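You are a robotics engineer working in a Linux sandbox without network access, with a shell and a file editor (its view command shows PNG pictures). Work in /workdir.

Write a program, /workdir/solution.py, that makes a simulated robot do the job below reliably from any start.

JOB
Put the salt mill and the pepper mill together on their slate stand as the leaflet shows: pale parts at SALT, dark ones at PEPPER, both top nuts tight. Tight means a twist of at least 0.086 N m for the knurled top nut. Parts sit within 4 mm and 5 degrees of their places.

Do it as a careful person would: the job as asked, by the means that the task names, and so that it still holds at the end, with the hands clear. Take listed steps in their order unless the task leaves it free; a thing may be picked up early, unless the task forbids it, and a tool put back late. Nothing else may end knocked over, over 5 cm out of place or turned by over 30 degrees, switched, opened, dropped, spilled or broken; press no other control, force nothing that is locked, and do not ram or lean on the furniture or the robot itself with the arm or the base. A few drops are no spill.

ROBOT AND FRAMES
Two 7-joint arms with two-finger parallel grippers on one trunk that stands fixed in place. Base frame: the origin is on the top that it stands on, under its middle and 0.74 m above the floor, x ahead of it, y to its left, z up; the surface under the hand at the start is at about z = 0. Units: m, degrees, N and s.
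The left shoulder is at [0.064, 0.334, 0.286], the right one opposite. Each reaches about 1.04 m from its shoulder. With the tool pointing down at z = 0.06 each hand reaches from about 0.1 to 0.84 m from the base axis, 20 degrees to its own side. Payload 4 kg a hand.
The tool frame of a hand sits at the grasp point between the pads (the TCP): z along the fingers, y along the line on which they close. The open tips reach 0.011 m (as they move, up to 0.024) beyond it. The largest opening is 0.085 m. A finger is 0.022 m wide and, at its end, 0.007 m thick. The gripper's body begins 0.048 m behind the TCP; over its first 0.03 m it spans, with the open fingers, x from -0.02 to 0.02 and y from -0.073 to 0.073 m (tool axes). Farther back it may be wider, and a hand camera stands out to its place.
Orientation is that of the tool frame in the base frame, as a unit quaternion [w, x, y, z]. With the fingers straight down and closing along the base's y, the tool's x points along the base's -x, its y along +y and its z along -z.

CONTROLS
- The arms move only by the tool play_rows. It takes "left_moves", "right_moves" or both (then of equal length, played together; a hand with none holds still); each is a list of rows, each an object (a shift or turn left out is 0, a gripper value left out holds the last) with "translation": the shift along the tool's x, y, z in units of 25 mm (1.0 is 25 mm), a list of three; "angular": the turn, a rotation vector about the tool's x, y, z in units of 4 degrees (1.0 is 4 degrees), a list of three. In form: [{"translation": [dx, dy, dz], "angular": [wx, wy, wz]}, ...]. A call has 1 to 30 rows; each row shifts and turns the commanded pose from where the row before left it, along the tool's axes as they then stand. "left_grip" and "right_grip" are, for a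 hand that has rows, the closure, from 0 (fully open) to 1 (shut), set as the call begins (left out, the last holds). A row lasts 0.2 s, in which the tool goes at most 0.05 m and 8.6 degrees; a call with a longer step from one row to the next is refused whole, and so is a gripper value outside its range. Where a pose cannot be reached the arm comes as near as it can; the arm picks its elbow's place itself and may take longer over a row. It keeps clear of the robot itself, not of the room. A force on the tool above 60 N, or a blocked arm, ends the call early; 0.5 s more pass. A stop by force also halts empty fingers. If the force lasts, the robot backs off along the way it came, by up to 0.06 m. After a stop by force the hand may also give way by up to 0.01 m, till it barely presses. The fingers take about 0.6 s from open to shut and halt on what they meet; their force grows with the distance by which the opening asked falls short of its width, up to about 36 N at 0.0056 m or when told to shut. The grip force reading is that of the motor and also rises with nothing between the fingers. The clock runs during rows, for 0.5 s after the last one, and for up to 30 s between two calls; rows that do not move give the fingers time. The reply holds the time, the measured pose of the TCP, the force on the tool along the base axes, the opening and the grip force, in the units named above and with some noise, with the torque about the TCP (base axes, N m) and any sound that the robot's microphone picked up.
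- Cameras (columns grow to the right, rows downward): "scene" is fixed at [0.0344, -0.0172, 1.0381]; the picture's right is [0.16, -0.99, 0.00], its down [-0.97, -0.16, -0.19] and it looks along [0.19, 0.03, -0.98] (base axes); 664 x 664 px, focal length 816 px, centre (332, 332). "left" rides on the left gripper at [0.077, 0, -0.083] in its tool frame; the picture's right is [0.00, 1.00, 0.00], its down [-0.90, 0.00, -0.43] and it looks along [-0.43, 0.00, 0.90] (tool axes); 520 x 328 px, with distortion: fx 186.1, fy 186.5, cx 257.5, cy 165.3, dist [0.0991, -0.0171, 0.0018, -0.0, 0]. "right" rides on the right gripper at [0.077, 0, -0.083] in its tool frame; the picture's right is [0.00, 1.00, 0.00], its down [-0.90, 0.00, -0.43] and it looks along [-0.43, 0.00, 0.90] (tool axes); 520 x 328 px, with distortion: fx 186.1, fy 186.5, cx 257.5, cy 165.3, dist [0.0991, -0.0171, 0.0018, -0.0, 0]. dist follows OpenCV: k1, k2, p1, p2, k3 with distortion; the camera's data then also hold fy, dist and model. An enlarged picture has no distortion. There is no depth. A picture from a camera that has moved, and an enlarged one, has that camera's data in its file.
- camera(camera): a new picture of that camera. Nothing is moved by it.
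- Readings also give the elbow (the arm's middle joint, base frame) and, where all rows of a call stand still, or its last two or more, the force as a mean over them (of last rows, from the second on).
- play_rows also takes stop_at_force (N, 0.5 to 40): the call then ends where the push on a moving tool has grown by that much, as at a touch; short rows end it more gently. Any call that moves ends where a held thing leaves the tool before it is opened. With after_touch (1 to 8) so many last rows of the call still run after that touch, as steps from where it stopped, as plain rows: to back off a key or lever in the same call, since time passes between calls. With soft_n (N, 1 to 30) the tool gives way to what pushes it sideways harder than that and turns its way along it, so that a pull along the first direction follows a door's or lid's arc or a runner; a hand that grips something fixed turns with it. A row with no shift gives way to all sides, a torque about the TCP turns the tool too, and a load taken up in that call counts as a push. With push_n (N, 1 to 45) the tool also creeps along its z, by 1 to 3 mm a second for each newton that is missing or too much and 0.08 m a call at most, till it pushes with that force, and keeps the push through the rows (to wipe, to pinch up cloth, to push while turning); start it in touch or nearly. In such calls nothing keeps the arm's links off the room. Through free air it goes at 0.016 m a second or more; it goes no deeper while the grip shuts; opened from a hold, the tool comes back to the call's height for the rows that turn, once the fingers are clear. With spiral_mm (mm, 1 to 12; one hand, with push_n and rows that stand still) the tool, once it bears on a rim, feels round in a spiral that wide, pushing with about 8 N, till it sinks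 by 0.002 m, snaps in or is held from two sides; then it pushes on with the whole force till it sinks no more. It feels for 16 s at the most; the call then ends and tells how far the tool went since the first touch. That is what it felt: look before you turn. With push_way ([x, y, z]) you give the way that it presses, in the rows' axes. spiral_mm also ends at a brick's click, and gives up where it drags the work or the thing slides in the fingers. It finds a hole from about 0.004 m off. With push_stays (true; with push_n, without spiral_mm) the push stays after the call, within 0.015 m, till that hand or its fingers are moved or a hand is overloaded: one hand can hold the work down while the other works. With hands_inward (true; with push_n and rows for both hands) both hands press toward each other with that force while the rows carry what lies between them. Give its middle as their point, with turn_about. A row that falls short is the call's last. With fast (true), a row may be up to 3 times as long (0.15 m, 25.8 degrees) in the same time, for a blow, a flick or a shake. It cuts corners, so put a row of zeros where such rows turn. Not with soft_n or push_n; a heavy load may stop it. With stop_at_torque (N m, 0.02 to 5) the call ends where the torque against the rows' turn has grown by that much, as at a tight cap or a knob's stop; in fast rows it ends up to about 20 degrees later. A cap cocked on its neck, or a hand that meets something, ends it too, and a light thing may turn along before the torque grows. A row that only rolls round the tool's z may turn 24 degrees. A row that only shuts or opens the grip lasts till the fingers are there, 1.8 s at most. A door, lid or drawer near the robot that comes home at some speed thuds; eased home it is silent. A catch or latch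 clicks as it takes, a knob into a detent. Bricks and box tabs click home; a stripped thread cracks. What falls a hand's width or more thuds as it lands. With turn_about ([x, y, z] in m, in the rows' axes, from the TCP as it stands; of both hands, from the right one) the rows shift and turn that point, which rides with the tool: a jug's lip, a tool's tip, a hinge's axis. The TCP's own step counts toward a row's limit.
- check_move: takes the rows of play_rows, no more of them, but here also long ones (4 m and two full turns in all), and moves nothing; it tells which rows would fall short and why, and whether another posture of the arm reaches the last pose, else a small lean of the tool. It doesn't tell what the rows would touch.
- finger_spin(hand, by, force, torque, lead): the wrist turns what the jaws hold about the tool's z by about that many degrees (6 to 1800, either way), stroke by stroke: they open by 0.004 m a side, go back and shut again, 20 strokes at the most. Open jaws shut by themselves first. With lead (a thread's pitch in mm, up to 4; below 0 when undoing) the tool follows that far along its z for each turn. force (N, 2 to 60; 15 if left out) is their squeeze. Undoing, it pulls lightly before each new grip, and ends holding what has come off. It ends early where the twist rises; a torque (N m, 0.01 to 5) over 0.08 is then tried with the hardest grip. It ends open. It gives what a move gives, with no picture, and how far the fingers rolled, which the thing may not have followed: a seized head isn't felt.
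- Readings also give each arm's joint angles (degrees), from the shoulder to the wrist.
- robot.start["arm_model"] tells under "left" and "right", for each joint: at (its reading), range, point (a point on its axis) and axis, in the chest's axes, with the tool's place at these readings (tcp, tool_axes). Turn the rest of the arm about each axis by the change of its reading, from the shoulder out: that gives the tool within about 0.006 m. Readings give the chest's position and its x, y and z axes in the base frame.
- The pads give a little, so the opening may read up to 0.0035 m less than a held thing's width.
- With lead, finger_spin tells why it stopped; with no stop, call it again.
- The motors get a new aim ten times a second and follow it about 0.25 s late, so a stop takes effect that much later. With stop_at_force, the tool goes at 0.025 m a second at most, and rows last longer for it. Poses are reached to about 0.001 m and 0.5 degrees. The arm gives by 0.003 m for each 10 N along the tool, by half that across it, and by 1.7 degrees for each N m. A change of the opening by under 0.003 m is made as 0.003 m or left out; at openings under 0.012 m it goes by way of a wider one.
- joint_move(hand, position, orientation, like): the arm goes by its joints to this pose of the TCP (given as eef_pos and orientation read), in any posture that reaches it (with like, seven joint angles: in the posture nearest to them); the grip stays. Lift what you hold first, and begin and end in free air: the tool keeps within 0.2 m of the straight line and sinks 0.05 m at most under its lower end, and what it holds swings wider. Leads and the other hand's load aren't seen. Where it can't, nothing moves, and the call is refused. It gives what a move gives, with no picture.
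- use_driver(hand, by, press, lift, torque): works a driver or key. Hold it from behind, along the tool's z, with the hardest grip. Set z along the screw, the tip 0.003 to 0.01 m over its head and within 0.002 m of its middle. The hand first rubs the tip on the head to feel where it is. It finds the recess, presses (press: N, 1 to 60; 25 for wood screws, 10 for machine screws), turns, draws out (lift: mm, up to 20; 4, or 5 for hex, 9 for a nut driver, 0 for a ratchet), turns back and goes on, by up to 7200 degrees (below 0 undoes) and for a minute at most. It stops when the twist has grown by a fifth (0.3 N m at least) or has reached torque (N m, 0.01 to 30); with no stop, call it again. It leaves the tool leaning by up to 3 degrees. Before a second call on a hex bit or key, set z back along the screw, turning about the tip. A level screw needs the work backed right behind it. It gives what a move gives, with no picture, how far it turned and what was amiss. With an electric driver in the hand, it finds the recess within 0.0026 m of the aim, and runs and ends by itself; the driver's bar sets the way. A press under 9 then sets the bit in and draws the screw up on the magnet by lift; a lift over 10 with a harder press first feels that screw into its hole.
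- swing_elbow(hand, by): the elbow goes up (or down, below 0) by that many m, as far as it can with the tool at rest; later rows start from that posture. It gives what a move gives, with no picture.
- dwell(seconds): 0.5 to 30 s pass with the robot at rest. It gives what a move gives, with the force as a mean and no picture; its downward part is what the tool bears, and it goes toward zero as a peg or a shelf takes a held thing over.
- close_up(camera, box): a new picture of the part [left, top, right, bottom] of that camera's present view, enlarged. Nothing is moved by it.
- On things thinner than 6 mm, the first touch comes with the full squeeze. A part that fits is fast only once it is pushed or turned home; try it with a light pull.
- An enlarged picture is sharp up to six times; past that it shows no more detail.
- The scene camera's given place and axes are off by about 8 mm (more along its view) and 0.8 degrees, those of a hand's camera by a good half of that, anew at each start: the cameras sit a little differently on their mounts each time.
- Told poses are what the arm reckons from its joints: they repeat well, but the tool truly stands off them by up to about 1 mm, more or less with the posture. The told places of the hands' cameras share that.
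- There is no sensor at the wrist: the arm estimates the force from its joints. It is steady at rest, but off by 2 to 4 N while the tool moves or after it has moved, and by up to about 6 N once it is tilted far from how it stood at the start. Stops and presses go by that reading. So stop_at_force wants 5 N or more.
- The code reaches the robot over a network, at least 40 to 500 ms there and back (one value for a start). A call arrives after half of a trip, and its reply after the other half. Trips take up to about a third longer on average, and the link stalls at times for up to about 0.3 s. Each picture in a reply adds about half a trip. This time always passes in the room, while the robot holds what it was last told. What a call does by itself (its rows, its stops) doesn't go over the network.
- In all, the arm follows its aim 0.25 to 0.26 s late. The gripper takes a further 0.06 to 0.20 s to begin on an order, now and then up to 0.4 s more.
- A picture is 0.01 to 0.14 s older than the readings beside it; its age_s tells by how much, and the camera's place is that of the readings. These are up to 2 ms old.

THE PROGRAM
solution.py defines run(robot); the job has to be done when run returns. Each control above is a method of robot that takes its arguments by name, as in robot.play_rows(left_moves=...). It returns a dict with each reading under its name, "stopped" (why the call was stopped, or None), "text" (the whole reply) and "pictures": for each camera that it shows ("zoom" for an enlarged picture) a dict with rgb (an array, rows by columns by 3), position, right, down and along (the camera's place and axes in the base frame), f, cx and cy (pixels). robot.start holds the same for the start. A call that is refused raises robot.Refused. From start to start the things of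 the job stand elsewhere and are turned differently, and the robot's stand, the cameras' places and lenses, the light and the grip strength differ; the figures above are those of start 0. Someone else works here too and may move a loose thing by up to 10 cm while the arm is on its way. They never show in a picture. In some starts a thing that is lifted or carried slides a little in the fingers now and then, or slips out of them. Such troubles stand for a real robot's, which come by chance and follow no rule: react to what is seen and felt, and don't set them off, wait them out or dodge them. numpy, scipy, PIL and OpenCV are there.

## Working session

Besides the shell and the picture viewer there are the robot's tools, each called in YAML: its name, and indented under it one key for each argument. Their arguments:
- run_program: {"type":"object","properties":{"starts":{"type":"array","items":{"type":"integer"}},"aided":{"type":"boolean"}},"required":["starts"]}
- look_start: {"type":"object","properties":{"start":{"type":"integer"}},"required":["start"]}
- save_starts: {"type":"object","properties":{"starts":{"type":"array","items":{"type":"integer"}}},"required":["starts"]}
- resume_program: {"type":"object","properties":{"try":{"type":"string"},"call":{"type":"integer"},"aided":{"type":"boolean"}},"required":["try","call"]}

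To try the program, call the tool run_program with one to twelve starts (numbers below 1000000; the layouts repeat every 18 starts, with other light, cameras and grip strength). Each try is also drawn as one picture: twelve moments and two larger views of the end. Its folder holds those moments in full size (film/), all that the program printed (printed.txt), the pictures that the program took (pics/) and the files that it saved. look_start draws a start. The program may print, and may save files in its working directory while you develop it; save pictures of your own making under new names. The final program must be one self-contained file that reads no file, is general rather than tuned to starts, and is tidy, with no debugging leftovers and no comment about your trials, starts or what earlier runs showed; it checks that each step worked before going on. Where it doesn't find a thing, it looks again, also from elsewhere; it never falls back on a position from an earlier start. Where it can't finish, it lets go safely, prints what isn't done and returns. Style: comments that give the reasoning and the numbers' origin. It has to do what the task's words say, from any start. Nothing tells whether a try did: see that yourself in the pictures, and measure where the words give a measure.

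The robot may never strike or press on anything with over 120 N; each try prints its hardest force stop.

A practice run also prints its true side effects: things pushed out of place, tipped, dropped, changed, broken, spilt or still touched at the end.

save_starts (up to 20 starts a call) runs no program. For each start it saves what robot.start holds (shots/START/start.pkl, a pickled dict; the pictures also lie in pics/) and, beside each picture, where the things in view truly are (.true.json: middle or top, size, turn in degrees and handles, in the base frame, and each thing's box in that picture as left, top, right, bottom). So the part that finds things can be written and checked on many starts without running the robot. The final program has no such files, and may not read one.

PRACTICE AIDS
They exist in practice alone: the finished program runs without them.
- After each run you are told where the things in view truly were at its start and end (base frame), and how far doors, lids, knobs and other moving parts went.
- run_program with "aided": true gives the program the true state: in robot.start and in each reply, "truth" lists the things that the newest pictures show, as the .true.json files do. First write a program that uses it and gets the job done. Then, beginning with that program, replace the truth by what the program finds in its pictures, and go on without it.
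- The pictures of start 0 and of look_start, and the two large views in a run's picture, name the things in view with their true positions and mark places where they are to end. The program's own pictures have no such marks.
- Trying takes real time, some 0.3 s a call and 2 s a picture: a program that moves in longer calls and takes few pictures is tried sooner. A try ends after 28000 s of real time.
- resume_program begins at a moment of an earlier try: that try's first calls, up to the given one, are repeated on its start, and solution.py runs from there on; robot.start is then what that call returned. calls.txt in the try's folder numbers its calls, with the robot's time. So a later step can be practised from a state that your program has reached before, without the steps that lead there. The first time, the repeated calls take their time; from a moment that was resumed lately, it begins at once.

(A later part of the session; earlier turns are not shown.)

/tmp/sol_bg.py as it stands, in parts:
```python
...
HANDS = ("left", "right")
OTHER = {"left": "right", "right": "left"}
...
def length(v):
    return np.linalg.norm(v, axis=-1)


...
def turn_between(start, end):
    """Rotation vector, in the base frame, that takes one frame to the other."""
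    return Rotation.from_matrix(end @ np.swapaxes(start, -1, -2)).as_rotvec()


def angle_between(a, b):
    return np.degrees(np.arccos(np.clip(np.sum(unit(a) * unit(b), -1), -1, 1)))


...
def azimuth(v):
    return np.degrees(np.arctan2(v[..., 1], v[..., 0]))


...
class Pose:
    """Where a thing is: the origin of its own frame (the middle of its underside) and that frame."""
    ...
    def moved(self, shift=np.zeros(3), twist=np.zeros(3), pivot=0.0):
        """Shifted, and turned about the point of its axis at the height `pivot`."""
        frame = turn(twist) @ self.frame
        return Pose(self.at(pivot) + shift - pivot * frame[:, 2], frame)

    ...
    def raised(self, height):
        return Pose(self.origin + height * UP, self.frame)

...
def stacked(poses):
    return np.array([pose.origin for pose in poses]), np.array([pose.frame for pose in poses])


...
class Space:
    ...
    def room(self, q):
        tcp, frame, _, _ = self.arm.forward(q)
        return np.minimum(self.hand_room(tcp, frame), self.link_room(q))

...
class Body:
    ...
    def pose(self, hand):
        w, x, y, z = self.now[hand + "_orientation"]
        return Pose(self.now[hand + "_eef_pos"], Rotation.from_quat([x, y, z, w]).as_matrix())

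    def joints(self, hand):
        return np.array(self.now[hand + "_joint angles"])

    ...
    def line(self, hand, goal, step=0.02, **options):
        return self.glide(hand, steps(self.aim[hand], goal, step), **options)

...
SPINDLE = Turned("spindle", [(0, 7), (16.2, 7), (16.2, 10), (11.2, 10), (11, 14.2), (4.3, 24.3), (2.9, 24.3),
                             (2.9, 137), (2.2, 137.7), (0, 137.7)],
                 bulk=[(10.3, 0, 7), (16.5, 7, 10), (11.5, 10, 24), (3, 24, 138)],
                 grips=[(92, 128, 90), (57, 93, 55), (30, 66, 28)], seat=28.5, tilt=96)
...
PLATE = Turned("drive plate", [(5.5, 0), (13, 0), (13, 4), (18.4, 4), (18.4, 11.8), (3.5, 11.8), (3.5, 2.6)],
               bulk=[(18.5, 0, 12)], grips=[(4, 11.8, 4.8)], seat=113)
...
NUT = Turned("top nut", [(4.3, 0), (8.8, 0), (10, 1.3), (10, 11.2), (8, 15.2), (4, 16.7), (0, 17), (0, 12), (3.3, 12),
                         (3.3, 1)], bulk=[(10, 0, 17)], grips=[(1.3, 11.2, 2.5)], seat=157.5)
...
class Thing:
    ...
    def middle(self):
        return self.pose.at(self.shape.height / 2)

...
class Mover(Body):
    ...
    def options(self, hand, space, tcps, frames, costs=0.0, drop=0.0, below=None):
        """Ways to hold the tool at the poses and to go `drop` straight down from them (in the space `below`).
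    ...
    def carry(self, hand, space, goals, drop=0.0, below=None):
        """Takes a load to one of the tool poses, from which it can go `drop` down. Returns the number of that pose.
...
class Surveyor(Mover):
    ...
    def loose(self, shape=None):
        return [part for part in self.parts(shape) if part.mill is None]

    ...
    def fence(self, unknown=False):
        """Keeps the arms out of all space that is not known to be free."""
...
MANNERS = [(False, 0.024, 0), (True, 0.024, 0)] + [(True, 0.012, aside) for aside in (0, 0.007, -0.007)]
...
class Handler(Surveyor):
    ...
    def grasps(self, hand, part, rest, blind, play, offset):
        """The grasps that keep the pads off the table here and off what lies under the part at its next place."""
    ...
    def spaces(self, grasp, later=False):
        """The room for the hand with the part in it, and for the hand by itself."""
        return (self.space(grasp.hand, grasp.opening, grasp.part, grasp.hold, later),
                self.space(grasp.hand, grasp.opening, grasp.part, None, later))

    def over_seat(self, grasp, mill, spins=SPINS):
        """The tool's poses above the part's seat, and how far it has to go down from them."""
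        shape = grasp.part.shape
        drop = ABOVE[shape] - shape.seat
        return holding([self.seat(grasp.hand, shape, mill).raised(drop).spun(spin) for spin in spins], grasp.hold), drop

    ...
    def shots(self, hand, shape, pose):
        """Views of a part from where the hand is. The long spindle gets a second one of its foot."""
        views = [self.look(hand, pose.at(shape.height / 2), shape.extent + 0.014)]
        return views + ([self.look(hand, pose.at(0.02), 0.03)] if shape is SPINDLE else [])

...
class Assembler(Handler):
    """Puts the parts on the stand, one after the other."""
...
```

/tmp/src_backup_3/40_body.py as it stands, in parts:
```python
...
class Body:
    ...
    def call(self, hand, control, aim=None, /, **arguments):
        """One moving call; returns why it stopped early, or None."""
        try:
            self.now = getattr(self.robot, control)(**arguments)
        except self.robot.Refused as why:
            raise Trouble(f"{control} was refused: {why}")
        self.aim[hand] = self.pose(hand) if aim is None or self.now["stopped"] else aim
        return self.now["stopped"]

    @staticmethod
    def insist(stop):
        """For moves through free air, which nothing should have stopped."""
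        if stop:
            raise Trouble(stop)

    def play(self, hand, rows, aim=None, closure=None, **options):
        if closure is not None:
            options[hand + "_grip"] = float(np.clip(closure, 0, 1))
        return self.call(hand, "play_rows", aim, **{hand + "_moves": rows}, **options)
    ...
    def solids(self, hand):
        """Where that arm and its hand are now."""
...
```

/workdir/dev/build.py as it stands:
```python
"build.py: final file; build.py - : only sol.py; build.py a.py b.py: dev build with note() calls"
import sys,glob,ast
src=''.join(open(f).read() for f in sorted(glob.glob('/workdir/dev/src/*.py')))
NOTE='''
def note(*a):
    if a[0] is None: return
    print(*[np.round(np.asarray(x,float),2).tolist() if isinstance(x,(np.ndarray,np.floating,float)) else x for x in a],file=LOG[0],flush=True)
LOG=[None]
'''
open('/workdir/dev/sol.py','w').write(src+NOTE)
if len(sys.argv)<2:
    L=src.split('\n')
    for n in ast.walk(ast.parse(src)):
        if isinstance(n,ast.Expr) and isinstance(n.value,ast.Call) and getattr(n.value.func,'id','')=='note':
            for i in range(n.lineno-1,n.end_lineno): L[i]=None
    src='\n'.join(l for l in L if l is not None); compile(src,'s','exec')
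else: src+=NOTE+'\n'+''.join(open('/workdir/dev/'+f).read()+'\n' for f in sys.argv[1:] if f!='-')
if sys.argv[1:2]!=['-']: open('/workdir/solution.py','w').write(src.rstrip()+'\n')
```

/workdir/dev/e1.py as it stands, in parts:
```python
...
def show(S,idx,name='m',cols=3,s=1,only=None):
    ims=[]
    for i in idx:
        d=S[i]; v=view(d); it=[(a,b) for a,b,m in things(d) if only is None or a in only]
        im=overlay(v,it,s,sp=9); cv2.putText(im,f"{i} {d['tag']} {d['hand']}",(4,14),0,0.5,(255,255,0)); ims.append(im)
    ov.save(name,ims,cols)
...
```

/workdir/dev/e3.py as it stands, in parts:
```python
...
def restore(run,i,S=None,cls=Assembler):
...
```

```bash
cd /workdir/runs; grep -v "^still\|^found\|before" 031_start106/notes.txt | awk '/DONE head pepper/{exit} {print}' | cut -c1-170
```

```text
camera right 4 4 [1.97, 1.23, -7.74] [-0.51, 0.52, 0.13] [248.75, 108.18, 1.82]
camera left 4 4 [-1.19, 0.5, -0.06] [0.08, 0.34, -0.69] [248.52, 110.29, -1.15]
labels 5.22 4.17
leaflet [478.66, 92.35, 0.0] -0.63 0.8
block [372.66, 109.65, 0.0] 0.28 0.76
camera left 8 8 [-1.72, 0.18, -1.48] [-0.04, 0.42, -0.68] [248.64, 110.1, 0.1]
camera right 8 8 [0.38, 4.08, -7.05] [0.06, 0.73, 0.15] [248.86, 108.66, 1.57]
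grasp spindle left -10 None False 118.02
pick spindle left [-0.39, -0.0, 0.1] 0.86 1.0
  grip 6.0 5.8 [-0.22, 0.07, -0.12]
  foot 280.0 [1.03, -1.75, 2.4] 41 0.61
  foot 310.0 [0.42, 0.07, 2.09] 37 0.44
  foot 330.0 [0.36, -0.26, 2.32] 20 0.2
  held [0.15, -0.22, 0.03] [0.06, -0.27] 0.8 [0.02, -0.23, 0.31] [0.08, -0.23] 0.81
  socket [-0.57, 0.03, 0.0] 0.93
  down [0.0, 0.0] 0.71 [0.9, 1.3, -0.7] True
inspect spindle [0.26, 0.03, -0.14] 0.81 1.0 [(0, 0.83), (0, 0.81), (0, 0.81), (5, 0.5), (16, 0.32)]
  home? [-0.94, 1.77, 0.66] 0.0
DONE spindle salt 367.9
grasp spindle right 0 None False 118.14
pick spindle right [-0.56, -0.54, 1.57] 0.88 1.0
  grip 6.0 5.8 [0.11, 0.0, -0.31]
  foot 60.0 [-1.43, -2.97, -1.57] 1 0.61
  foot 80.0 [0.48, -2.54, -1.49] 88 0.65
  held [0.1, 0.14, -0.0] [-0.16, 0.45] 0.79 [-0.07, 0.21, 0.1] [-0.43, -0.13] 0.8
  socket [-0.09, 0.39, 0.0] 0.93
  down [0.0, 0.0] 0.81 [-2.4, -2.3, 5.5] False
inspect spindle [0.39, -0.48, 0.02] 0.83 1.0 [(0, 0.85), (0, 0.83), (0, 0.76), (7, 0.52), (17, 0.26)]
  home? [-0.32, 0.11, 2.4] 0.0
DONE spindle pepper 443.7
grasp grinding ring left -25 None False 27.78
pick grinding ring left [0.32, -0.24, 0.1] 0.99 1.0
  grip 35.2 37.0 [0.09, -0.3, -0.08]
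  held [0.23, -0.19, 0.11] [-0.15, 0.14] 0.93 [0.47, -0.18, -0.17] [-0.1, 0.2] 0.93
  down [0.0, 0.0] 1.1 [2.3, 1.6, 0.0] True
inspect grinding ring [-0.07, -0.01, 0.02] 0.91 0.81 [(0, 0.93), (0, 0.91), (0, 0.9)]
  home? [-0.04, 1.39, 1.23] 0.0
DONE grinding ring salt 516.9
grasp grinding ring left -25 None False 27.78
pick grinding ring left [0.05, 0.63, 0.1] 0.97 1.0
  grip 0.0 37.0 [0.06, 0.31, -0.18]
TROUBLE 540.2 the grinding ring is not in the fingers
likely grinding ring [53.59, 244.03, 5.28] 0.6 0.88
inspect grinding ring [0.29, -1.03, 2.02] 0.88 1.0 [(0, 0.9), (0, 0.89), (0, 0.88), (51, 0.3), (92, 0.27)]
grasp grinding ring left -35 None False 27.48
pick grinding ring left [0.39, 0.08, -0.59] 0.99 1.0
  grip 36.4 37.0 [-0.26, 0.17, 0.02]
  held [-0.0, -0.21, -0.0] [0.12, 0.11] 0.98 [0.1, -0.23, -0.11] [0.19, 0.2] 0.98
  down [0.0, 0.0] 0.99 [1.5, 2.0, -1.7] True
inspect grinding ring [0.46, 0.14, 0.05] 0.92 0.81 [(0, 0.94), (1, 0.92), (1, 0.91)]
  home? [-1.21, 3.13, 1.15] 0.0
grasp grinding ring left -25 None False 27.78
pick grinding ring left [-0.4, -0.22, 0.0] 0.95 0.79
  grip 36.8 37.0 [0.49, 0.27, 0.48]
  held [0.11, -0.22, 0.05] [0.01, -0.38] 0.95 [0.32, -0.25, -0.18] [0.07, -0.17] 0.95
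  down [0.0, 0.0] 1.35 [0.5, 0.6, -1.0] True
inspect grinding ring [-0.06, 0.31, -0.27] 0.93 0.78 [(0, 0.95), (0, 0.93), (0, 0.92)]
  home? [0.05, 0.49, 1.19] 0.0
DONE grinding ring pepper 801.4
grasp barrel left -10 None False 97.15
pick barrel left [0.6, 0.69, 0.1] 0.88 1.0
  grip 50.4 52.5 [-0.4, 0.42, -0.06]
  held [0.15, 0.55, 0.02] [-0.46, -0.16] 0.83 [-0.27, 0.59, 1.65] [-0.47, 0.75] 0.83
  down [0.0, 0.0] 0.21 [2.3, 0.1, -0.7] True
inspect barrel [-0.31, -0.56, -0.23] 0.88 0.96 [(0, 0.9), (0, 0.88), (0, 0.88)]
  home? [0.42, 3.09, 0.08] 0.0
DONE barrel salt 860.5
grasp barrel right -10 None False 97.15
pick barrel right [-0.07, -1.94, 1.57] 0.81 1.0
  grip 52.0 52.5 [0.0, 0.2, -0.02]
  held [-0.0, -0.48, -0.0] [-0.09, 0.55] 0.79 [-2.43, -0.3, 0.97] [-0.14, -0.54] 0.82
  down [0.0, 0.0] 0.19 [-2.4, -1.3, 9.6] False
inspect barrel [1.05, 0.11, -0.06] 0.65 0.96 [(0, 0.67), (0, 0.65), (0, 0.65), (12, 0.28)]
  home? [1.85, 0.34, 1.7] 0.0
DONE barrel pepper 934.0
grasp drive plate right -10 None False 29.09
pick drive plate right [1.77, 0.6, 1.57] 0.98 1.0
  grip 36.4 36.8 [0.1, 0.26, 0.24]
  held [-0.55, -0.7, -0.1] [0.35, 0.15] 0.94 [-0.15, -0.74, -0.54] [0.59, 0.71] 0.95
  tip [-1.21, -1.0, -0.01] 0.98 [0.42, 3.09, 117.08]
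  down [0.0, 0.0] 51.9 [-1.5, -0.4, -0.9] True
  down [-0.85, -0.85] 43.69 [-2.8, 2.1, 1.1] True
  down [0.85, 0.85] 44.31 [0.3, -1.2, 2.1] True
  down [0.31, -1.16] 43.81 [-2.7, -0.1, 2.8] True
  down [-0.31, 1.16] 42.79 [-1.8, 0.1, 1.2] True
  down [1.16, -0.31] 43.1 [-2.6, 0.0, 1.2] True
  down [-1.16, 0.31] 42.39 [-0.9, 0.9, 1.8] True
  held [-1.54, -0.25, -0.32] [0.03, -3.12] 0.71 [-1.1, -0.11, -1.44] [0.83, -11.77] 0.92
  tip [-1.69, -1.11, -0.01] 0.87 [0.42, 3.09, 117.08]
  down [0.0, 0.0] 68.98 [-2.2, 0.6, -1.8] False
TROUBLE 1016.9 play_rows was refused: row 1 steps farther than a row can; nothing moved
likely drive plate [367.3, 271.01, 5.95] 0.91 0.84
inspect drive plate [0.67, -0.2, -0.19] 0.97 1.0 [(1, 0.99), (1, 0.97), (1, 0.97), (180, 0.6), (157, 0.37)]
grasp drive plate left 0 None False 27.63
pick drive plate left [0.59, -0.15, 0.24] 0.95 1.0
  grip 36.8 36.8 [-0.21, 0.05, 0.17]
  held [0.01, -0.28, -0.0] [-0.08, -0.33] 0.98 [-0.09, -0.27, 0.11] [-0.11, -0.45] 0.98
  tip [-2.04, -3.1, -0.05] 0.88 [0.42, 3.09, 117.08]
  down [0.0, 0.0] 1.1 [2.0, 0.3, -2.2] True
inspect drive plate [-0.38, -2.3, -0.38] 0.92 0.96 [(1, 0.94), (1, 0.92), (1, 0.92)]
  home? [0.02, 2.09, 0.82] 0.0
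DONE drive plate salt 1220.9
grasp drive plate right 0 None False 27.63
pick drive plate right [0.54, 0.91, 1.57] 0.95 1.0
  grip 36.0 36.8 [-0.23, 0.1, 0.61]
  held [-1.16, -0.43, -0.0] [-0.12, -0.88] 0.94 [-0.55, -0.39, -0.77] [-0.23, -0.2] 0.98
  tip [1.95, -2.03, -0.03] 0.98 [1.85, 0.34, 118.7]
  down [0.0, 0.0] 53.89 [-1.4, 0.7, 1.6] True
  down [0.6, -1.04] 53.69 [-0.6, 1.4, 2.9] True
  down [-0.6, 1.04] 53.99 [-1.6, -0.8, 2.0] True
  down [1.2, -0.01] 53.8 [-1.6, -2.2, -0.2] True
  down [-1.2, 0.01] 53.99 [0.7, -1.3, 2.1] True
  down [0.6, 1.04] 53.89 [-1.9, -1.3, 0.8] True
  down [-0.6, -1.04] 53.99 [-1.4, -1.8, 2.2] True
  held [-0.44, 0.12, -0.04] [-0.5, -2.89] 0.94 [0.38, 0.2, -1.1] [-0.92, -1.99] 0.98
  tip [1.61, -2.2, -0.03] 0.95 [1.85, 0.34, 118.7]
  down [0.0, 0.0] 54.02 [-1.9, 0.8, 1.6] True
  down [1.08, -1.92] 54.02 [-2.3, 0.2, 1.4] True
  down [-1.08, 1.92] 53.92 [-1.3, -0.5, 1.3] True
  down [2.2, -0.03] 54.02 [-1.3, 0.1, 0.6] True
  down [-2.2, 0.03] 53.92 [-3.0, -2.0, 2.3] True
  down [1.12, 1.89] 54.03 [-0.6, -0.8, -0.3] True
  down [-1.12, -1.89] 53.92 [-1.6, -1.8, 1.8] True
  held [-0.07, 0.08, -0.01] [-0.33, -0.34] 0.94 [0.68, 0.1, -0.93] [-0.5, 0.6] 0.97
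  tip [1.44, -1.37, -0.01] 0.95 [1.85, 0.34, 118.7]
  down [0.0, 0.0] 54.03 [0.1, -0.7, 1.5] True
  down [1.47, -2.62] 53.93 [-1.3, -0.2, 1.3] True
  down [-1.47, 2.62] 0.93 [-3.1, 0.8, 0.2] True
inspect drive plate [0.75, -2.89, 0.7] 0.86 0.94 [(1, 0.88), (1, 0.86), (1, 0.86)]
  home? [0.8, 0.58, 3.19] 0.0
grasp drive plate left 0 None False 27.63
pick drive plate left [-0.81, -0.77, 0.0] 0.86 1.0
  grip 36.8 36.8 [-0.02, -0.27, -0.02]
  held [1.13, -0.46, -0.05] [0.04, 3.48] 0.92 [-1.31, -0.34, 2.81] [-0.03, -0.73] 0.97
  tip [0.77, -0.59, -0.0] 0.96 [1.85, 0.34, 118.7]
  down [0.0, 0.0] 6.54 [2.3, -0.3, 0.2] True
  down [-0.6, -1.04] 2.94 [1.6, -0.2, -0.8] True
  down [0.6, 1.04] 3.44 [0.9, -0.2, -0.5] True
  down [0.6, -1.04] 3.44 [0.0, 1.2, -0.9] True
  down [-0.6, 1.04] 3.34 [0.5, 1.0, -0.7] True
  down [1.2, 0.0] 3.54 [1.1, -0.6, -1.6] True
  down [-1.2, -0.0] 3.14 [0.7, 0.7, -1.0] True
inspect drive plate [-1.16, -0.32, -3.08] 0.89 0.96 [(1, 0.91), (1, 0.89), (1, 0.89)]
  home? [0.83, 2.43, 0.47] 0.0
DONE drive plate pepper 1435.0
grasp head right 0 None False 23.51
pick head right [0.42, -2.46, 1.57] 0.92 1.0
  grip 54.4 56.35 [-0.17, 0.26, 0.32]
  held [-0.12, -0.29, -0.01] [-0.5, 1.49] 0.72 [0.26, -0.7, -1.2] [0.05, 0.34] 0.89
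  tip [0.1, 0.21, -0.0] 0.87 [0.42, 3.09, 117.08]
  down [0.0, 0.0] 2.0 [-1.0, -2.2, 7.4] False
inspect head [-0.94, 1.45, -2.53] 0.88 1.0 [(0, 0.9), (3, 0.86), (2, 0.84), (16, 0.32)]
  home? [-0.11, 2.38, 1.03] 0.0
DONE head salt 1496.9
grasp head left -20 None False 26.12
pick head left [-3.28, -1.1, 0.1] 0.8 1.0
  grip 56.4 56.35 [0.35, -0.36, 0.18]
  held [-0.51, -0.47, -0.19] [0.29, -0.54] 0.76 [-1.88, 0.07, 2.2] [-0.27, 0.63] 0.89
  tip [0.0, 0.0, 0.0] 0.0 [1.85, 0.34, 118.7]
  down [0.0, 0.0] -1.49 [1.5, 1.2, -2.2] False
inspect head [0.52, 0.58, 2.4] 0.83 1.0 [(1, 0.85), (1, 0.84), (4, 0.8), (10, 0.53), (36, 0.29)]
  home? [0.13, 2.22, 1.02] 0.0
```

```bash
cd /workdir/dev; cat e1.py e3.py
```

```text
from d0 import *
import sys
NM={s.name:s for s in PARTS+(STAND,BLOCK)}
def things(d): return [(NM[n],Pose(*p),m) for n,p,m,_ in d['things']]
def show(S,idx,name='m',cols=3,s=1,only=None):
    ims=[]
    for i in idx:
        d=S[i]; v=view(d); it=[(a,b) for a,b,m in things(d) if only is None or a in only]
        im=overlay(v,it,s,sp=9); cv2.putText(im,f"{i} {d['tag']} {d['hand']}",(4,14),0,0.5,(255,255,0)); ims.append(im)
    ov.save(name,ims,cols)
if __name__=='__main__':
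    S=shots(sys.argv[1])
    if len(sys.argv)==2: print(' '.join(f"{i}:{d['tag'][:6]}" for i,d in enumerate(S)))
    else: show(S,list(map(int,sys.argv[2:])))
from e1 import *
import fake,sol
sol.LOG[0]=sys.stdout
def restore(run,i,S=None,cls=Assembler):
    S=S or shots(run); d=S[i]; n=int(run.split('start')[1])
    r=fake.Fake(n if n<18 else n%18); r.now.update(d['now']); r.now['stopped']=None
    j=cls(r); j.now=r.now
    for h in HANDS: j.aim[h]=r.aim[h]=j.pose(h)
    for n_,p,m,sh in d['things']:
        t=Thing(NM[n_],Pose(*p),sh); t.mill=m
        if n_=='stand': j.stand=t
        if n_=='block': j.block=t
        if NM[n_] in PARTS: j.add_part([],t.shape,t.pose,0.07); j.things[-1]=t
        else: j.things.append(t)
    j.stands={h:Pose(*p) for h,p in d['stands'].items()}; j.sockets=dict(zip(MILLS,SOCKETS))
    for l in open(f'/workdir/runs/{run}/notes.txt'):
        if l.startswith('leaflet'):
            a,b=l[8:].split(']'); j.leaflet=Thing(LEAFLET,Pose(np.array(eval(a+']'))/1e3).spun(float(b.split()[0]))); break
    for h in HANDS: j.errors[h]=[x['err'] for x in S[:i+1] if x['hand']==h][-1]
    j.fence(); return j,S
if __name__=='__main__':
  for run,i,rd in (('018_start0',104,6),('018_start14',103,6)):
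    j,S=restore(run,i); j.fence(True); hop=j.hop
    def hop2(h,q,g):
        q0=j.joints(h)
        for s in (0.33,0.66,1):
            qq=q0+(q-q0)*s; t,f,p,_=j.arms[h].forward(qq); print(qq.round(),'elbow',p[0,3],'wrist',p[0,5],'tcp',t[0])
        print(); return hop(h,q,g)
    j.hop=hop2
    yaws, leans, distances = (a.ravel() for a in np.meshgrid(np.arange(0, 360, 30.0), [-12, 0, 15], [0.39, 0.45]))
    target=np.array([.05,.3,.02]); costs = np.abs(wrap(yaws - azimuth(target) - 135 * rd)) / 1.5 + np.abs(leans + 5) + 600 * distances
    print(run,j.sides); j.face('left',target,distances,yaws,leans,costs)
```

```bash
cd /workdir/runs; python3 - <<'E'
import glob,re,numpy as np
for d in sorted(glob.glob('02[3-9]_*')+glob.glob('031_*')):
    try: L=open(d+'/notes.txt').read().split('\n')
    except: continue
    cam={}
    miss={'left':0,'right':0}; n={'left':0,'right':0}; h=None; what=[]
    for l in L:
        if l.startswith('camera'):
            a=[eval(x) for x in re.findall(r'\[.*?\]',l)]; cam.setdefault(l.split()[1],[]).append(a)
        if l.startswith('grasp'): h='left' if ' left ' in l else 'right'; sh=l.split()[1][:2]
        if l.startswith('  down [0.0, 0.0]'):
            n[h]+=1
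            if float(l.split()[3])>2.5: miss[h]+=1; what.append(sh+h[0])
    if len(cam)<2: continue
    s=''
    for h in cam and ('left','right'):
        a,b=np.array(cam[h][0]),np.array(cam[h][1]); p=b[2]; e=[(p[0]-198+25)%50-25,(p[1]-10+25)%50-25,p[2]]
        s+=f" {h[0]}: st{np.round(e,1).tolist()} d{np.round(b[0]-a[0],1).tolist()}"
    print(d[:3],d[9:],s,' '.join(what))
E
```

```text
023 10  l: st[1.3, 0.0, -0.5] d[0.7, 0.6, -0.5] r: st[0.7, 0.0, -0.3] d[-0.1, 0.4, -1.0] drr
023 11  l: st[0.6, 0.1, 0.0] d[0.3, 1.1, -0.0] r: st[0.9, -0.0, -0.6] d[-0.1, -0.6, 0.3] 
023 13  l: st[0.8, 0.2, -0.5] d[-0.9, 0.3, -1.4] r: st[0.5, -0.4, 0.7] d[-0.5, 0.1, -0.6] 
023 17  l: st[0.5, 0.3, -0.5] d[-0.3, 0.6, -0.4] r: st[0.2, 0.5, -0.3] d[0.2, 0.6, 0.1] 
023 19  l: st[1.1, -0.8, -0.4] d[-0.0, -1.5, 0.6] r: st[1.2, 0.0, -1.7] d[-0.4, -0.4, -0.5] 
023 5  l: st[0.5, 0.3, 0.2] d[-0.1, 0.1, 0.2] r: st[1.0, -0.1, -0.5] d[-0.2, 0.1, 0.7] bar
024 20  l: st[0.4, 0.2, -0.6] d[0.4, 0.5, -0.0] r: st[0.4, 0.2, 0.4] d[0.4, 0.3, 0.7] spr
024 21  l: st[0.3, -0.1, -0.8] d[-1.2, -0.4, -1.2] r: st[0.7, -0.1, 0.0] d[0.2, 0.4, 0.0] 
024 24  l: st[0.1, 0.4, 0.1] d[0.0, 1.0, -0.7] r: st[0.5, -0.2, 0.4] d[-0.1, 0.4, 0.4] spl bal hel hel hel her her her her her her
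024 26  l: st[0.7, -0.1, -1.3] d[-0.5, -0.7, 0.7] r: st[0.7, 0.4, -0.1] d[0.5, 0.4, 0.5] 
024 27  l: st[0.7, -0.4, 0.3] d[-0.4, 3.2, -4.9] r: st[0.5, -0.1, 0.2] d[-0.1, -0.4, 0.0] 
024 30  l: st[0.5, 0.3, 0.1] d[0.1, -0.4, -0.5] r: st[1.2, 0.6, -1.2] d[0.2, 0.2, 0.7] 
025 18  l: st[0.5, 0.8, 0.7] d[0.1, 0.1, -0.9] r: st[-0.1, 0.2, 2.4] d[-0.6, 1.2, 1.2] spr spr drl drr
025 20  l: st[0.3, 0.3, -0.2] d[-0.1, 1.3, -0.5] r: st[0.3, 0.2, 0.6] d[0.2, 1.2, -0.4] bal
025 24  l: st[0.1, 0.4, -0.2] d[0.4, 0.3, -0.2] r: st[0.4, -0.2, 0.3] d[-0.5, 0.0, 0.6] 
025 27  l: st[0.7, -0.4, 0.9] d[-0.2, 1.8, -4.3] r: st[0.3, -0.2, -0.6] d[-0.2, -0.9, 1.4] 
025 30  l: st[0.6, 0.4, 0.3] d[-0.1, -0.4, -0.4] r: st[1.0, 0.7, -0.1] d[-0.2, 0.4, 1.8] 
025 34  l: st[0.4, 0.4, 0.1] d[0.2, -0.1, 0.1] r: st[-0.0, 0.3, 0.4] d[0.4, 0.7, 0.2] 
029 1  l: st[0.4, 0.4, 0.0] d[0.4, 0.6, 0.3] r: st[0.6, 0.2, -0.2] d[0.2, 0.2, 0.0] bar
029 2  l: st[1.0, 0.5, -1.0] d[-0.0, 0.3, 0.4] r: st[0.4, 0.7, -0.2] d[0.0, 0.0, -0.1] 
029 5  l: st[0.6, 0.1, -0.0] d[-0.1, 0.4, -0.4] r: st[0.9, -0.1, -0.4] d[-0.2, 0.0, 1.2] 
029 8  l: st[0.4, -0.0, 0.1] d[0.3, 0.8, -1.3] r: st[0.2, -0.5, 1.2] d[0.2, 0.8, 0.2] 
031 102  l: st[0.3, 0.0, 0.6] d[0.8, -0.9, 2.3] r: st[0.2, 0.0, 0.2] d[-0.4, 0.2, 3.6] bar
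031 106  l: st[0.6, 0.1, 0.1] d[-0.5, -0.3, -1.4] r: st[0.9, -1.3, 1.6] d[-1.6, 2.8, 0.7] drr drr drr drr drr drl
031 107  l: st[0.5, 0.0, -0.8] d[0.2, -1.3, 0.4] r: st[0.6, -0.4, 0.2] d[-0.4, -0.1, -0.1] bal drr drr
031 108  l: st[0.6, -0.5, 0.1] d[0.0, 1.0, -0.3] r: st[0.7, -0.0, -0.5] d[0.2, -0.4, 0.0] drl tol tol
031 109  l: st[0.8, -0.1, -0.1] d[-0.4, 0.4, -0.6] r: st[0.9, 0.0, -0.1] d[0.2, 0.2, 0.6] 
031 110  l: st[0.5, -0.5, -0.1] d[0.1, -0.6, -2.3] r: st[0.1, -0.1, 0.5] d[-0.7, 1.2, -0.3] spr drl
```

```bash
cd /workdir/dev; python3 build.py -; python3 - <<'E'
from e3 import *
S=shots('031_start106')
idx=[i for i,d in enumerate(S) if 940<d['clock']<1060]
for i in idx[:9]:
    d=S[i]; h=d['hand']; print(i,d['tag'],h,d['clock'],d['now'][h+'_joint angles'],d['now'][h+'_eef_pos'])
j,_=restore('031_start106',idx[5],S); print(j.arms['right'].low,j.arms['right'].high)
print({k:v for k,v in S[idx[5]]['now'].items() if k=='text'})
show(S,idx[:6],only=[PLATE,SPINDLE])
E
awk '$2>995 && $2<1045' ../runs/031_start106/calls.txt | tr '\n' ';'
```

```text
115 locate right 952.0 [49.8, 62.1, -74.5, 100.6, 55.8, 77.9, 130.0] [0.0671, 0.0721, 0.0889]
116 check_neighbours right 952.0 [49.8, 62.1, -74.5, 100.6, 55.8, 77.9, 130.0] [0.0671, 0.0721, 0.0889]
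117 check_hold right 967.0 [41.4, 55.7, -70.3, 58.1, 43.4, 100.2, 129.3] [0.2565, 0.1633, 0.2472]
118 sight right 967.0 [41.4, 55.7, -70.3, 58.1, 43.4, 100.2, 129.3] [0.2565, 0.1633, 0.2472]
119 check_hold right 1005.1 [41.1, 55.0, -69.5, 59.1, 42.5, 99.0, 129.5] [0.2547, 0.1628, 0.247]
120 sight right 1005.1 [41.1, 55.0, -69.5, 59.1, 42.5, 99.0, 129.5] [0.2547, 0.1628, 0.247]
121 overview left 1043.9 [58.4, 20.0, 68.1, 93.8, -19.0, 79.1, 72.2] [0.4492, 0.2656, 0.3082]
122 overview left 1047.3 [49.8, 32.4, 47.0, 76.3, -9.3, 74.8, 113.2] [0.5624, 0.2025, 0.2878]
123 overview left 1050.0 [38.3, 25.5, 59.9, 81.1, -12.2, 74.3, 138.9] [0.5466, 0.3949, 0.3385]
[-175. -126. -175.    2. -175. -117. -175.] [175. 126. 175. 145. 175. 117. 175.]
{'text': "clock: 1005.1\nleft_eef_pos: [0.3802, 0.3397, 0.4]\nleft_orientation: [-0.001, 0.966, -0.26, 0.0]\nleft_contact_force: [1.7, -0.2, 0.4]\nleft_mean force: [1.83, -0.26, 0.36]\nleft_ft_torque: [0.08, 0.14, 0.01]\nleft_opening: 0.0772\nleft_grip_force: 0.0\nleft_joint angles: [90.1, 7.4, 104.1, 90.4, -7.1, 91.4, 44.0]\nleft_elbow: [0.073, 0.27, 0.7019]\nright_eef_pos: [0.2547, 0.1628, 0.247]\nright_orientation: [-0.08, -0.381, 0.92, -0.032]\nright_contact_force: [-2.5, 1.6, 0.2]\nright_mean force: [-2.32, 1.46, 0.1]\nright_ft_torque: [-0.26, -0.47, -0.09]\nright_opening: 0.0352\nright_grip_force: 39.8\nright_joint angles: [41.1, 55.0, -69.5, 59.1, 42.5, 99.0, 129.5]\nright_elbow: [0.3229, -0.1129, 0.5321]\nright joints allow a turn about the tool's z of: [340.0, -50.0]\nchest position: [0.0, 0.0001, 0.2858]\nchest axes: [[1.0, 0.0, 0.0], [0.0, 1.0, 0.0], [0.0, 0.0, 1.0]]"}
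471 996.2 s play_rows;472 997.2 s play_rows;473 998.3 s play_rows;474 1000.8 s play_rows;475 1001.7 s play_rows;476 1003.5 s play_rows;477 1005.1 s play_rows;478 1005.3 s close_up;479 1005.8 s close_up;480 1007.1 s play_rows;481 1008.5 s play_rows;482 1009.6 s play_rows;483 1015.6 s play_rows;484 1016.9 s play_rows;485 1019.7 s play_rows;486 1024.5 s joint_move;487 1027.3 s joint_move;488 1030.8 s play_rows;489 1032.9 s play_rows;490 1034.2 s play_rows;491 1036.0 s play_rows;492 1038.5 s joint_move;493 1041.3 s joint_move;494 1043.9 s joint_move;495 1044.2 s close_up;
```

View /workdir/v/m.png

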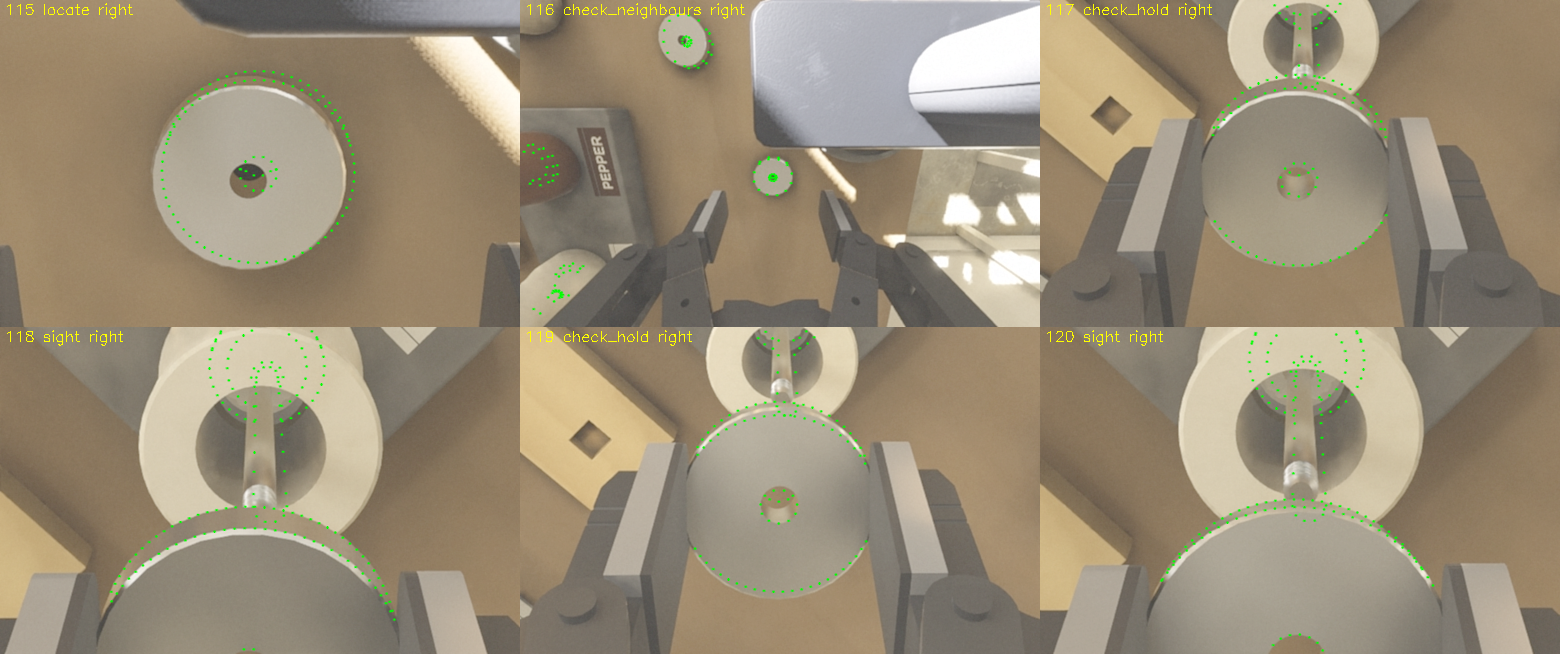

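```bash
cd /workdir/dev; cat > q.py <<'E'
def run(robot):
    j=Assembler(robot); h='right'; np.set_printoptions(precision=3,suppress=True)
    def rep(tag): print(tag,'aim',j.aim[h].origin,'is',j.pose(h).origin,round(angle_between(j.aim[h].axis,j.pose(h).axis),1),j.joints(h),'stopped',j.now['stopped'],'|',[l for l in j.now['text'].split('\n') if not l.startswith(('left','right','chest','clock'))],[k for k in j.now if not k.startswith(('left','right','chest'))])
    j.line(h,j.aim[h].raised(0.15),0.03,rest=1); rep('up'); P=j.aim[h]
    j.line(h,P.moved(twist=np.radians([0,-75,0])),0.03,rest=1); rep('tilt')
    j.line(h,P,0.03,rest=1); rep('back')
    j.line(h,j.aim[h].raised(0.75),0.04,rest=1); rep('far')
    j.line(h,P,0.04,rest=1); rep('back')
    j.line('left',j.aim['left'].raised(P.origin[2]-j.aim['left'].origin[2]),0.03)
    j.line(h,Pose(j.aim['left'].origin-[0,0.1,0],P.frame),0.02,rest=1); rep('to left')
    j.line(h,P,0.04,rest=1); rep('back')
E
python3 build.py q.py
```

```text
(no output)
```

run_program:
  starts: [0]
  aided: true

```text
start 0: the program ran to its end; ended at 26 s after 8 calls; force stops 1, the hardest at 64 N; side effects: none; picture: runs/032_start0/film.png
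truly, at the start (base frame, m): mill spindle middle [0.464, -0.028, 0.046], turned 83.0 degrees; salt grinding ring middle [0.315, -0.239, 0.007], turned -28.0 degrees; salt mill barrel middle [0.235, 0.261, 0.046], turned -121.0 degrees; drive plate middle [0.263, 0.164, 0.006], turned 172.0 degrees; salt mill head middle [0.406, -0.207, 0.02], turned -28.0 degrees; mill spindle middle [0.051, 0.109, 0.069], turned 74.0 degrees; pepper grinding ring middle [0.097, 0.003, 0.007], turned -3.0 degrees; pepper mill barrel middle [0.202, -0.241, 0.046], turned 94.0 degrees; drive plate middle [0.324, -0.161, 0.006], turned 89.0 degrees; pepper mill head middle [0.375, 0.216, 0.02], turned -66.0 degrees; knurled top nut middle [0.277, -0.012, 0.009], turned 66.0 degrees; knurled top nut middle [0.156, -0.179, 0.009], turned 15.0 degrees; leaflet middle [0.571, 0.041, 0.133], turned -87.0 degrees; spindle block middle [0.369, -0.008, 0.009], turned -99.0 degrees; slate mill stand middle [0.198, -0.04, 0.018], turned -90.0 degrees
truly, at the end (base frame, m): mill spindle middle [0.466, -0.011, 0.048], turned 75.0 degrees; salt grinding ring middle [0.315, -0.239, 0.007], turned -28.0 degrees; salt mill barrel middle [0.235, 0.261, 0.046], turned -121.0 degrees; drive plate middle [0.263, 0.164, 0.006], turned 172.0 degrees; salt mill head middle [0.406, -0.207, 0.02], turned -28.0 degrees; mill spindle middle [0.051, 0.109, 0.069], turned 74.0 degrees; pepper grinding ring middle [0.097, 0.003, 0.007], turned -3.0 degrees; pepper mill barrel middle [0.202, -0.241, 0.046], turned 94.0 degrees; drive plate middle [0.324, -0.161, 0.006], turned 89.0 degrees; pepper mill head middle [0.375, 0.216, 0.02], turned -66.0 degrees; knurled top nut middle [0.277, -0.012, 0.009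], turned 66.0 degrees; knurled top nut middle [0.156, -0.179, 0.009], turned 15.0 degrees; leaflet middle [0.572, 0.041, 0.133], turned -87.0 degrees; spindle block middle [0.369, -0.008, 0.009], turned -99.0 degrees; slate mill stand middle [0.198, -0.04, 0.018], turned -90.0 degrees
up aim [ 0.448 -0.102  0.426] is [ 0.447 -0.102  0.426] 0.1 [ 12.6  21.9 -30.3  60.3  11.  100.3 141. ] stopped None | [] ['stopped', 'text', 'clock', 'truth', 'pictures']
tilt aim [ 0.448 -0.102  0.426] is [ 0.447 -0.102  0.425] 0.1 [ 22.    2.4 -47.4 128.2  92.6  65.9  52.9] stopped None | [] ['stopped', 'text', 'clock', 'truth', 'pictures']
back aim [ 0.448 -0.102  0.426] is [ 0.448 -0.102  0.425] 0.2 [ 14.8  21.5 -26.4  60.2   9.6 100.3 142.1] stopped None | [] ['stopped', 'text', 'clock', 'truth', 'pictures']
far aim [ 0.448 -0.102  1.176] is [ 0.448 -0.103  0.506] 0.3 [ 23.3  24.6 -16.1  38.4   7.5 117.4 145.5] stopped None | [] ['stopped', 'text', 'clock', 'truth', 'pictures']
back aim [ 0.448 -0.101  0.011] is [ 0.448 -0.101  0.011] 0.0 [ 23.8  44.2 -10.2 105.6  14.2  31.3 136.7] stopped stopped in row 15 (right hand): the force on the tool passed its limit at 64 N (the readings are from after the stop); the commanded pose is now the measured one | ['stops so far: 1, the hardest at 64 N', 'stopped in row 15 (right hand): the force on the tool passed its limit at 64 N (the readings are from after the stop); the commanded pose is now the measured one'] ['stopped', 'text', 'clock', 'stops so far', 'stopped in row 15 (right hand)', 'truth', 'pictures']
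to left aim [0.479 0.251 0.426] is [0.47  0.169 0.328] 0.4 [ 50.4  60.7 -11.3   2.2  11.5 117.1 129.3] stopped None | ['stops so far: 1, the hardest at 64 N'] ['stopped', 'text', 'clock', 'stops so far', 'truth', 'pictures']
back aim [ 0.448 -0.102  0.426] is [ 0.438 -0.184  0.329] 0.4 [ 10.2  13.7 -14.   87.2   3.6  79.2 155.5] stopped None | ['stops so far: 1, the hardest at 64 N'] ['stopped', 'text', 'clock', 'stops so far', 'truth', 'pictures']
```

```bash
cd /workdir/dev; python3 - <<'E'
from ed import *
rep('40','        self.aim[hand] = self.pose(hand) if aim is None','\n    @staticmethod','''        stop, reached = self.now["stopped"], self.pose(hand)
        # Rows that fall short are not reported, yet later ones go on from where the arm is. Under the forces used
        # here it gives way by 5 mm at the most.
        if aim and not stop and (length(reached.origin - aim.origin) > 0.007
                                 or length(turn_between(reached.frame, aim.frame)) > np.radians(4)):
            stop = "the arm fell short"
        self.aim[hand] = aim if aim and not stop else reached
        return stop
''')
E
sed -n '/def call/,/def play/p' src/40_body.py; python3 build.py -; cat > /tmp/y.py <<'E'
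import sys; sys.path.insert(0,'/workdir/dev')
from e3 import *
import time
S=shots('031_start107')
for t in (1017.5,1157.9):
  i=max(i for i,d in enumerate(S) if d['clock']<t and d['tag']=='locate')
  j,_=restore('031_start107',i,S); h=S[i]['hand']; j.sides=S[i]['sides']; j.fence(); j.berths={k:j.solids(k) for k in HANDS}
  part=min(j.loose(NUT),key=lambda p:length(p.middle()-S[i]['target']))
  print(i,h,j.joints(h),j.joints(OTHER[h]),j.pose(OTHER[h]).origin,part.pose.origin,azimuth(j.pose(h).frame[:,0]))
  g=next(j.grasps(h,part,None,*MANNERS[0])); j.line(h,j.aim[h].raised(-0.02)); j.now[h+'_opening']=0.02
  l,e=j.spaces(g); goals,drop=j.over_seat(g,'salt'); o=j.options(h,l,*stacked(goals),0.,drop,e)
  print(len(o),[(x.q.round().tolist(),round(x.cost)) for x in o[:4]], l.room(j.joints(h)[None]))
  print([round(float(azimuth(x.pose.frame[:,0]))) for x in o])
  try: print(j.carry(h,l,goals,drop,e))
  except NoWay as w: print(w)
E
python3 /tmp/y.py; grep -A12 "TROUBLE 1157" ../runs/031_start107/notes.txt | grep -v still | head; grep -A40 "TROUBLE 1157" ../runs/031_start107/notes.txt | grep grasp
```

```text
    def call(self, hand, control, aim=None, /, **arguments):
        """One moving call; returns why it stopped early, or None."""
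        try:
            self.now = getattr(self.robot, control)(**arguments)
        except self.robot.Refused as why:
            raise Trouble(f"{control} was refused: {why}")
        stop, reached = self.now["stopped"], self.pose(hand)
        # Rows that fall short are not reported, yet later ones go on from where the arm is. Under the forces used
        # here it gives way by 5 mm at the most.
        if aim and not stop and (length(reached.origin - aim.origin) > 0.007
                                 or length(turn_between(reached.frame, aim.frame)) > np.radians(4)):
            stop = "the arm fell short"
        self.aim[hand] = aim if aim and not stop else reached
        return stop

    @staticmethod
    def insist(stop):
        """For moves through free air, which nothing should have stopped."""
        if stop:
            raise Trouble(stop)

    def play(self, hand, rows, aim=None, closure=None, **options):
112 left [  7.1  19.5   0.9 135.9  -0.7  24.4  39.2] [-5.5  1.5  7.2 87.9 -0.1 90.5 42.8] [ 0.38 -0.4   0.4 ] [0.33 0.3  0.  ] -44.77301466100569
264 [([53.0, 9.0, 0.0, 113.0, -0.0, 58.0, 37.0], 110), ([53.0, 9.0, 0.0, 113.0, -0.0, 58.0, 52.0], 112), ([53.0, 9.0, 0.0, 113.0, -0.0, 58.0, 22.0], 113), ([53.0, 9.0, 0.0, 113.0, -0.0, 58.0, 67.0], 114)] [0.04]
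[-90, -105, -75, -120, -60, -135, -45, -105, -120, -90, -135, -150, -75, -150, -60, -30, -165, -45, -165, 180, -15, -120, -135, -105, -30, -150, 180, -90, -165, 165, 0, -75, 180, -60, 165, -15, -75, -45, 165, -90, -60, 150, -105, 15, 150, -45, -120, -30, -135, 0, -15, -30, -150, 0, -45, -60, -165, 30, -60, 135, 15, -30, -75, -135, -45, -60, -75, -15, -90, -150, -120, -30, -45, -75, -90, 15, 0, -15, -165, -105, -105, -15, -30, -45, -90, -105, 15, -60, -150, 180, -120, 30, -90, 0, -15, -30, -105, 45, -120, -135, 30, -75, -165, 165, -135, -75, 0, 15, -15, -120, -135, -120, -150, -90, 180, -165, 150, -150, -75, -60, 15, 30, 180, 0, 45, -135, 30, -105, 0, -60, -135, -105, 165, 180, 135, -90, 30, 45, 15, -150, -90, -45, -45, -120, -120, 150, 165, 45, -105, 30, 60, -75, 45, -30, -105, -135, 135, 150, -120, 45, -165, -60, -15, -90, -150, 120, 135, -150, -135, 60, 60, 45, 15, 120, 0, -75, 120, 60, -150, -45, 135, -30, 15, -60, 105, 60, -165, 75, 60, 30, 150, -45, 45, 75, 75, 60, 30, 75, 105, -165, -30, -15, 75, 90, 120, 60, 75, -30, 90, 90, 90, 45, 90, -15, 0, 90, 75, 90, -15, 105, 180, 105, 105, 0, 15, 105, 90, 105, 0, 75, 120, 120, 120, 15, 30, 60, 165, 105, 120, -165, 15, 135, 180, 105, 135, 30, -165, 45, 30, 105, 90, 180, 165, 120, 120, 135, 135, 90, 45, 75, 150, 150, 60, 45]
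21
137 left [ 58.   29.8  60.2 136.9 -49.7  38.  -32.4] [-16.4   1.8  -4.3  87.7   0.4  90.4  72.4] [ 0.38 -0.4   0.4 ] [ 0.33  0.25 -0.  ] 73.7198817941543
264 [([103.0, 12.0, 59.0, 115.0, -12.0, 60.0, -23.0], 118), ([103.0, 12.0, 59.0, 115.0, -12.0, 60.0, -38.0], 120), ([103.0, 12.0, 59.0, 115.0, -12.0, 60.0, -8.0], 121), ([103.0, 12.0, 59.0, 115.0, -12.0, 60.0, -53.0], 122)] [0.03]
[-15, 0, -30, 15, -45, 30, -30, -60, -15, -45, 0, 0, 15, 15, -60, 30, -15, 45, 15, 0, 30, -75, 45, -30, 30, -15, 45, -75, 60, -45, -30, 60, 75, -90, -60, -45, 60, 45, 75, 90, -90, -60, -105, -75, 75, 60, 90, 105, -105, -75, -120, -90, 90, 75, 105, 120, -120, -90, -135, -105, 105, -45, -30, 90, -60, 120, 135, -135, -15, -75, -105, -150, 0, -120, -90, 15, -105, 30, -120, -150, 45, -135, -120, -165, 60, -135, -150, -60, -45, -75, -165, -165, -30, -90, -135, 180, -15, -150, -105, 0, -120, 15, -135, 180, 30, -150, 15, -150, 165, 45, 30, -165, 0, 45, 180, -15, 75, 60, 180, -165, -30, 0, 15, 165, 75, 165, -45, -15, 30, 90, -75, -60, -30, 45, -60, 120, 105, -90, -75, -45, 60, -45, 105, 120, 135, 60, -105, -90, -60, 75, -30, 150, 135, 150, -75, -90, -120, -105, -75, 90, -15, 150, -60, -105, -135, -90, -120, -90, 0, 105, 0, -15, -45, -105, -120, -150, -75, -105, 15, 15, 120, -30, -30, -120, -135, -165, -60, -120, 30, 30, -45, 135, -15, -150, -135, 180, -45, -135, -135, 45, -60, 0, -165, -150, 165, -30, 60, -150, 45, -75, 15, 180, -165, 150, -15, 75, -90, 30, 165, 180, 0, 90, -105, 150, 165, 15, 105, -120, 135, 150, -150, 135, -135, 135, -150, 150, 30, 120, 120, -165, 105, 120, -165, 135, -165, 135, 90, 150, 165, 180, 105, 75, 120, 120, 90, 45, 180, 60, 45, -165, 105, 180, 90, 165]
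5
TROUBLE 1157.9 there is no free way
likely top nut [332.75, 250.29, 15.29] 25.72 0.78
inspect top nut [1.51, 0.38, -3.07] 0.44 1.0 [(5, 0.8), (167, 0.68), (84, 0.67), (25, 0.64), (28, 0.46)]
grasp top nut right 0 None False 26.77
pick top nut right [0.07, -0.45, 0.16] 0.94 1.0
  grip 19.8 20.0 [0.18, 0.28, 0.26]
  held [0.15, -0.02, -0.0] [0.0, -0.81] 0.96 [-0.41, -0.12, -0.06] [0.07, -5.28] 0.97
  tip [-0.34, 0.22, -0.0] 0.93 [-0.38, 0.66, 115.85]
  down [0.0, 0.0] 0.0 [-1.0, -1.9, 0.6] True
grasp top nut right 0 None False 26.77
grasp top nut left 0 None False 26.77
```

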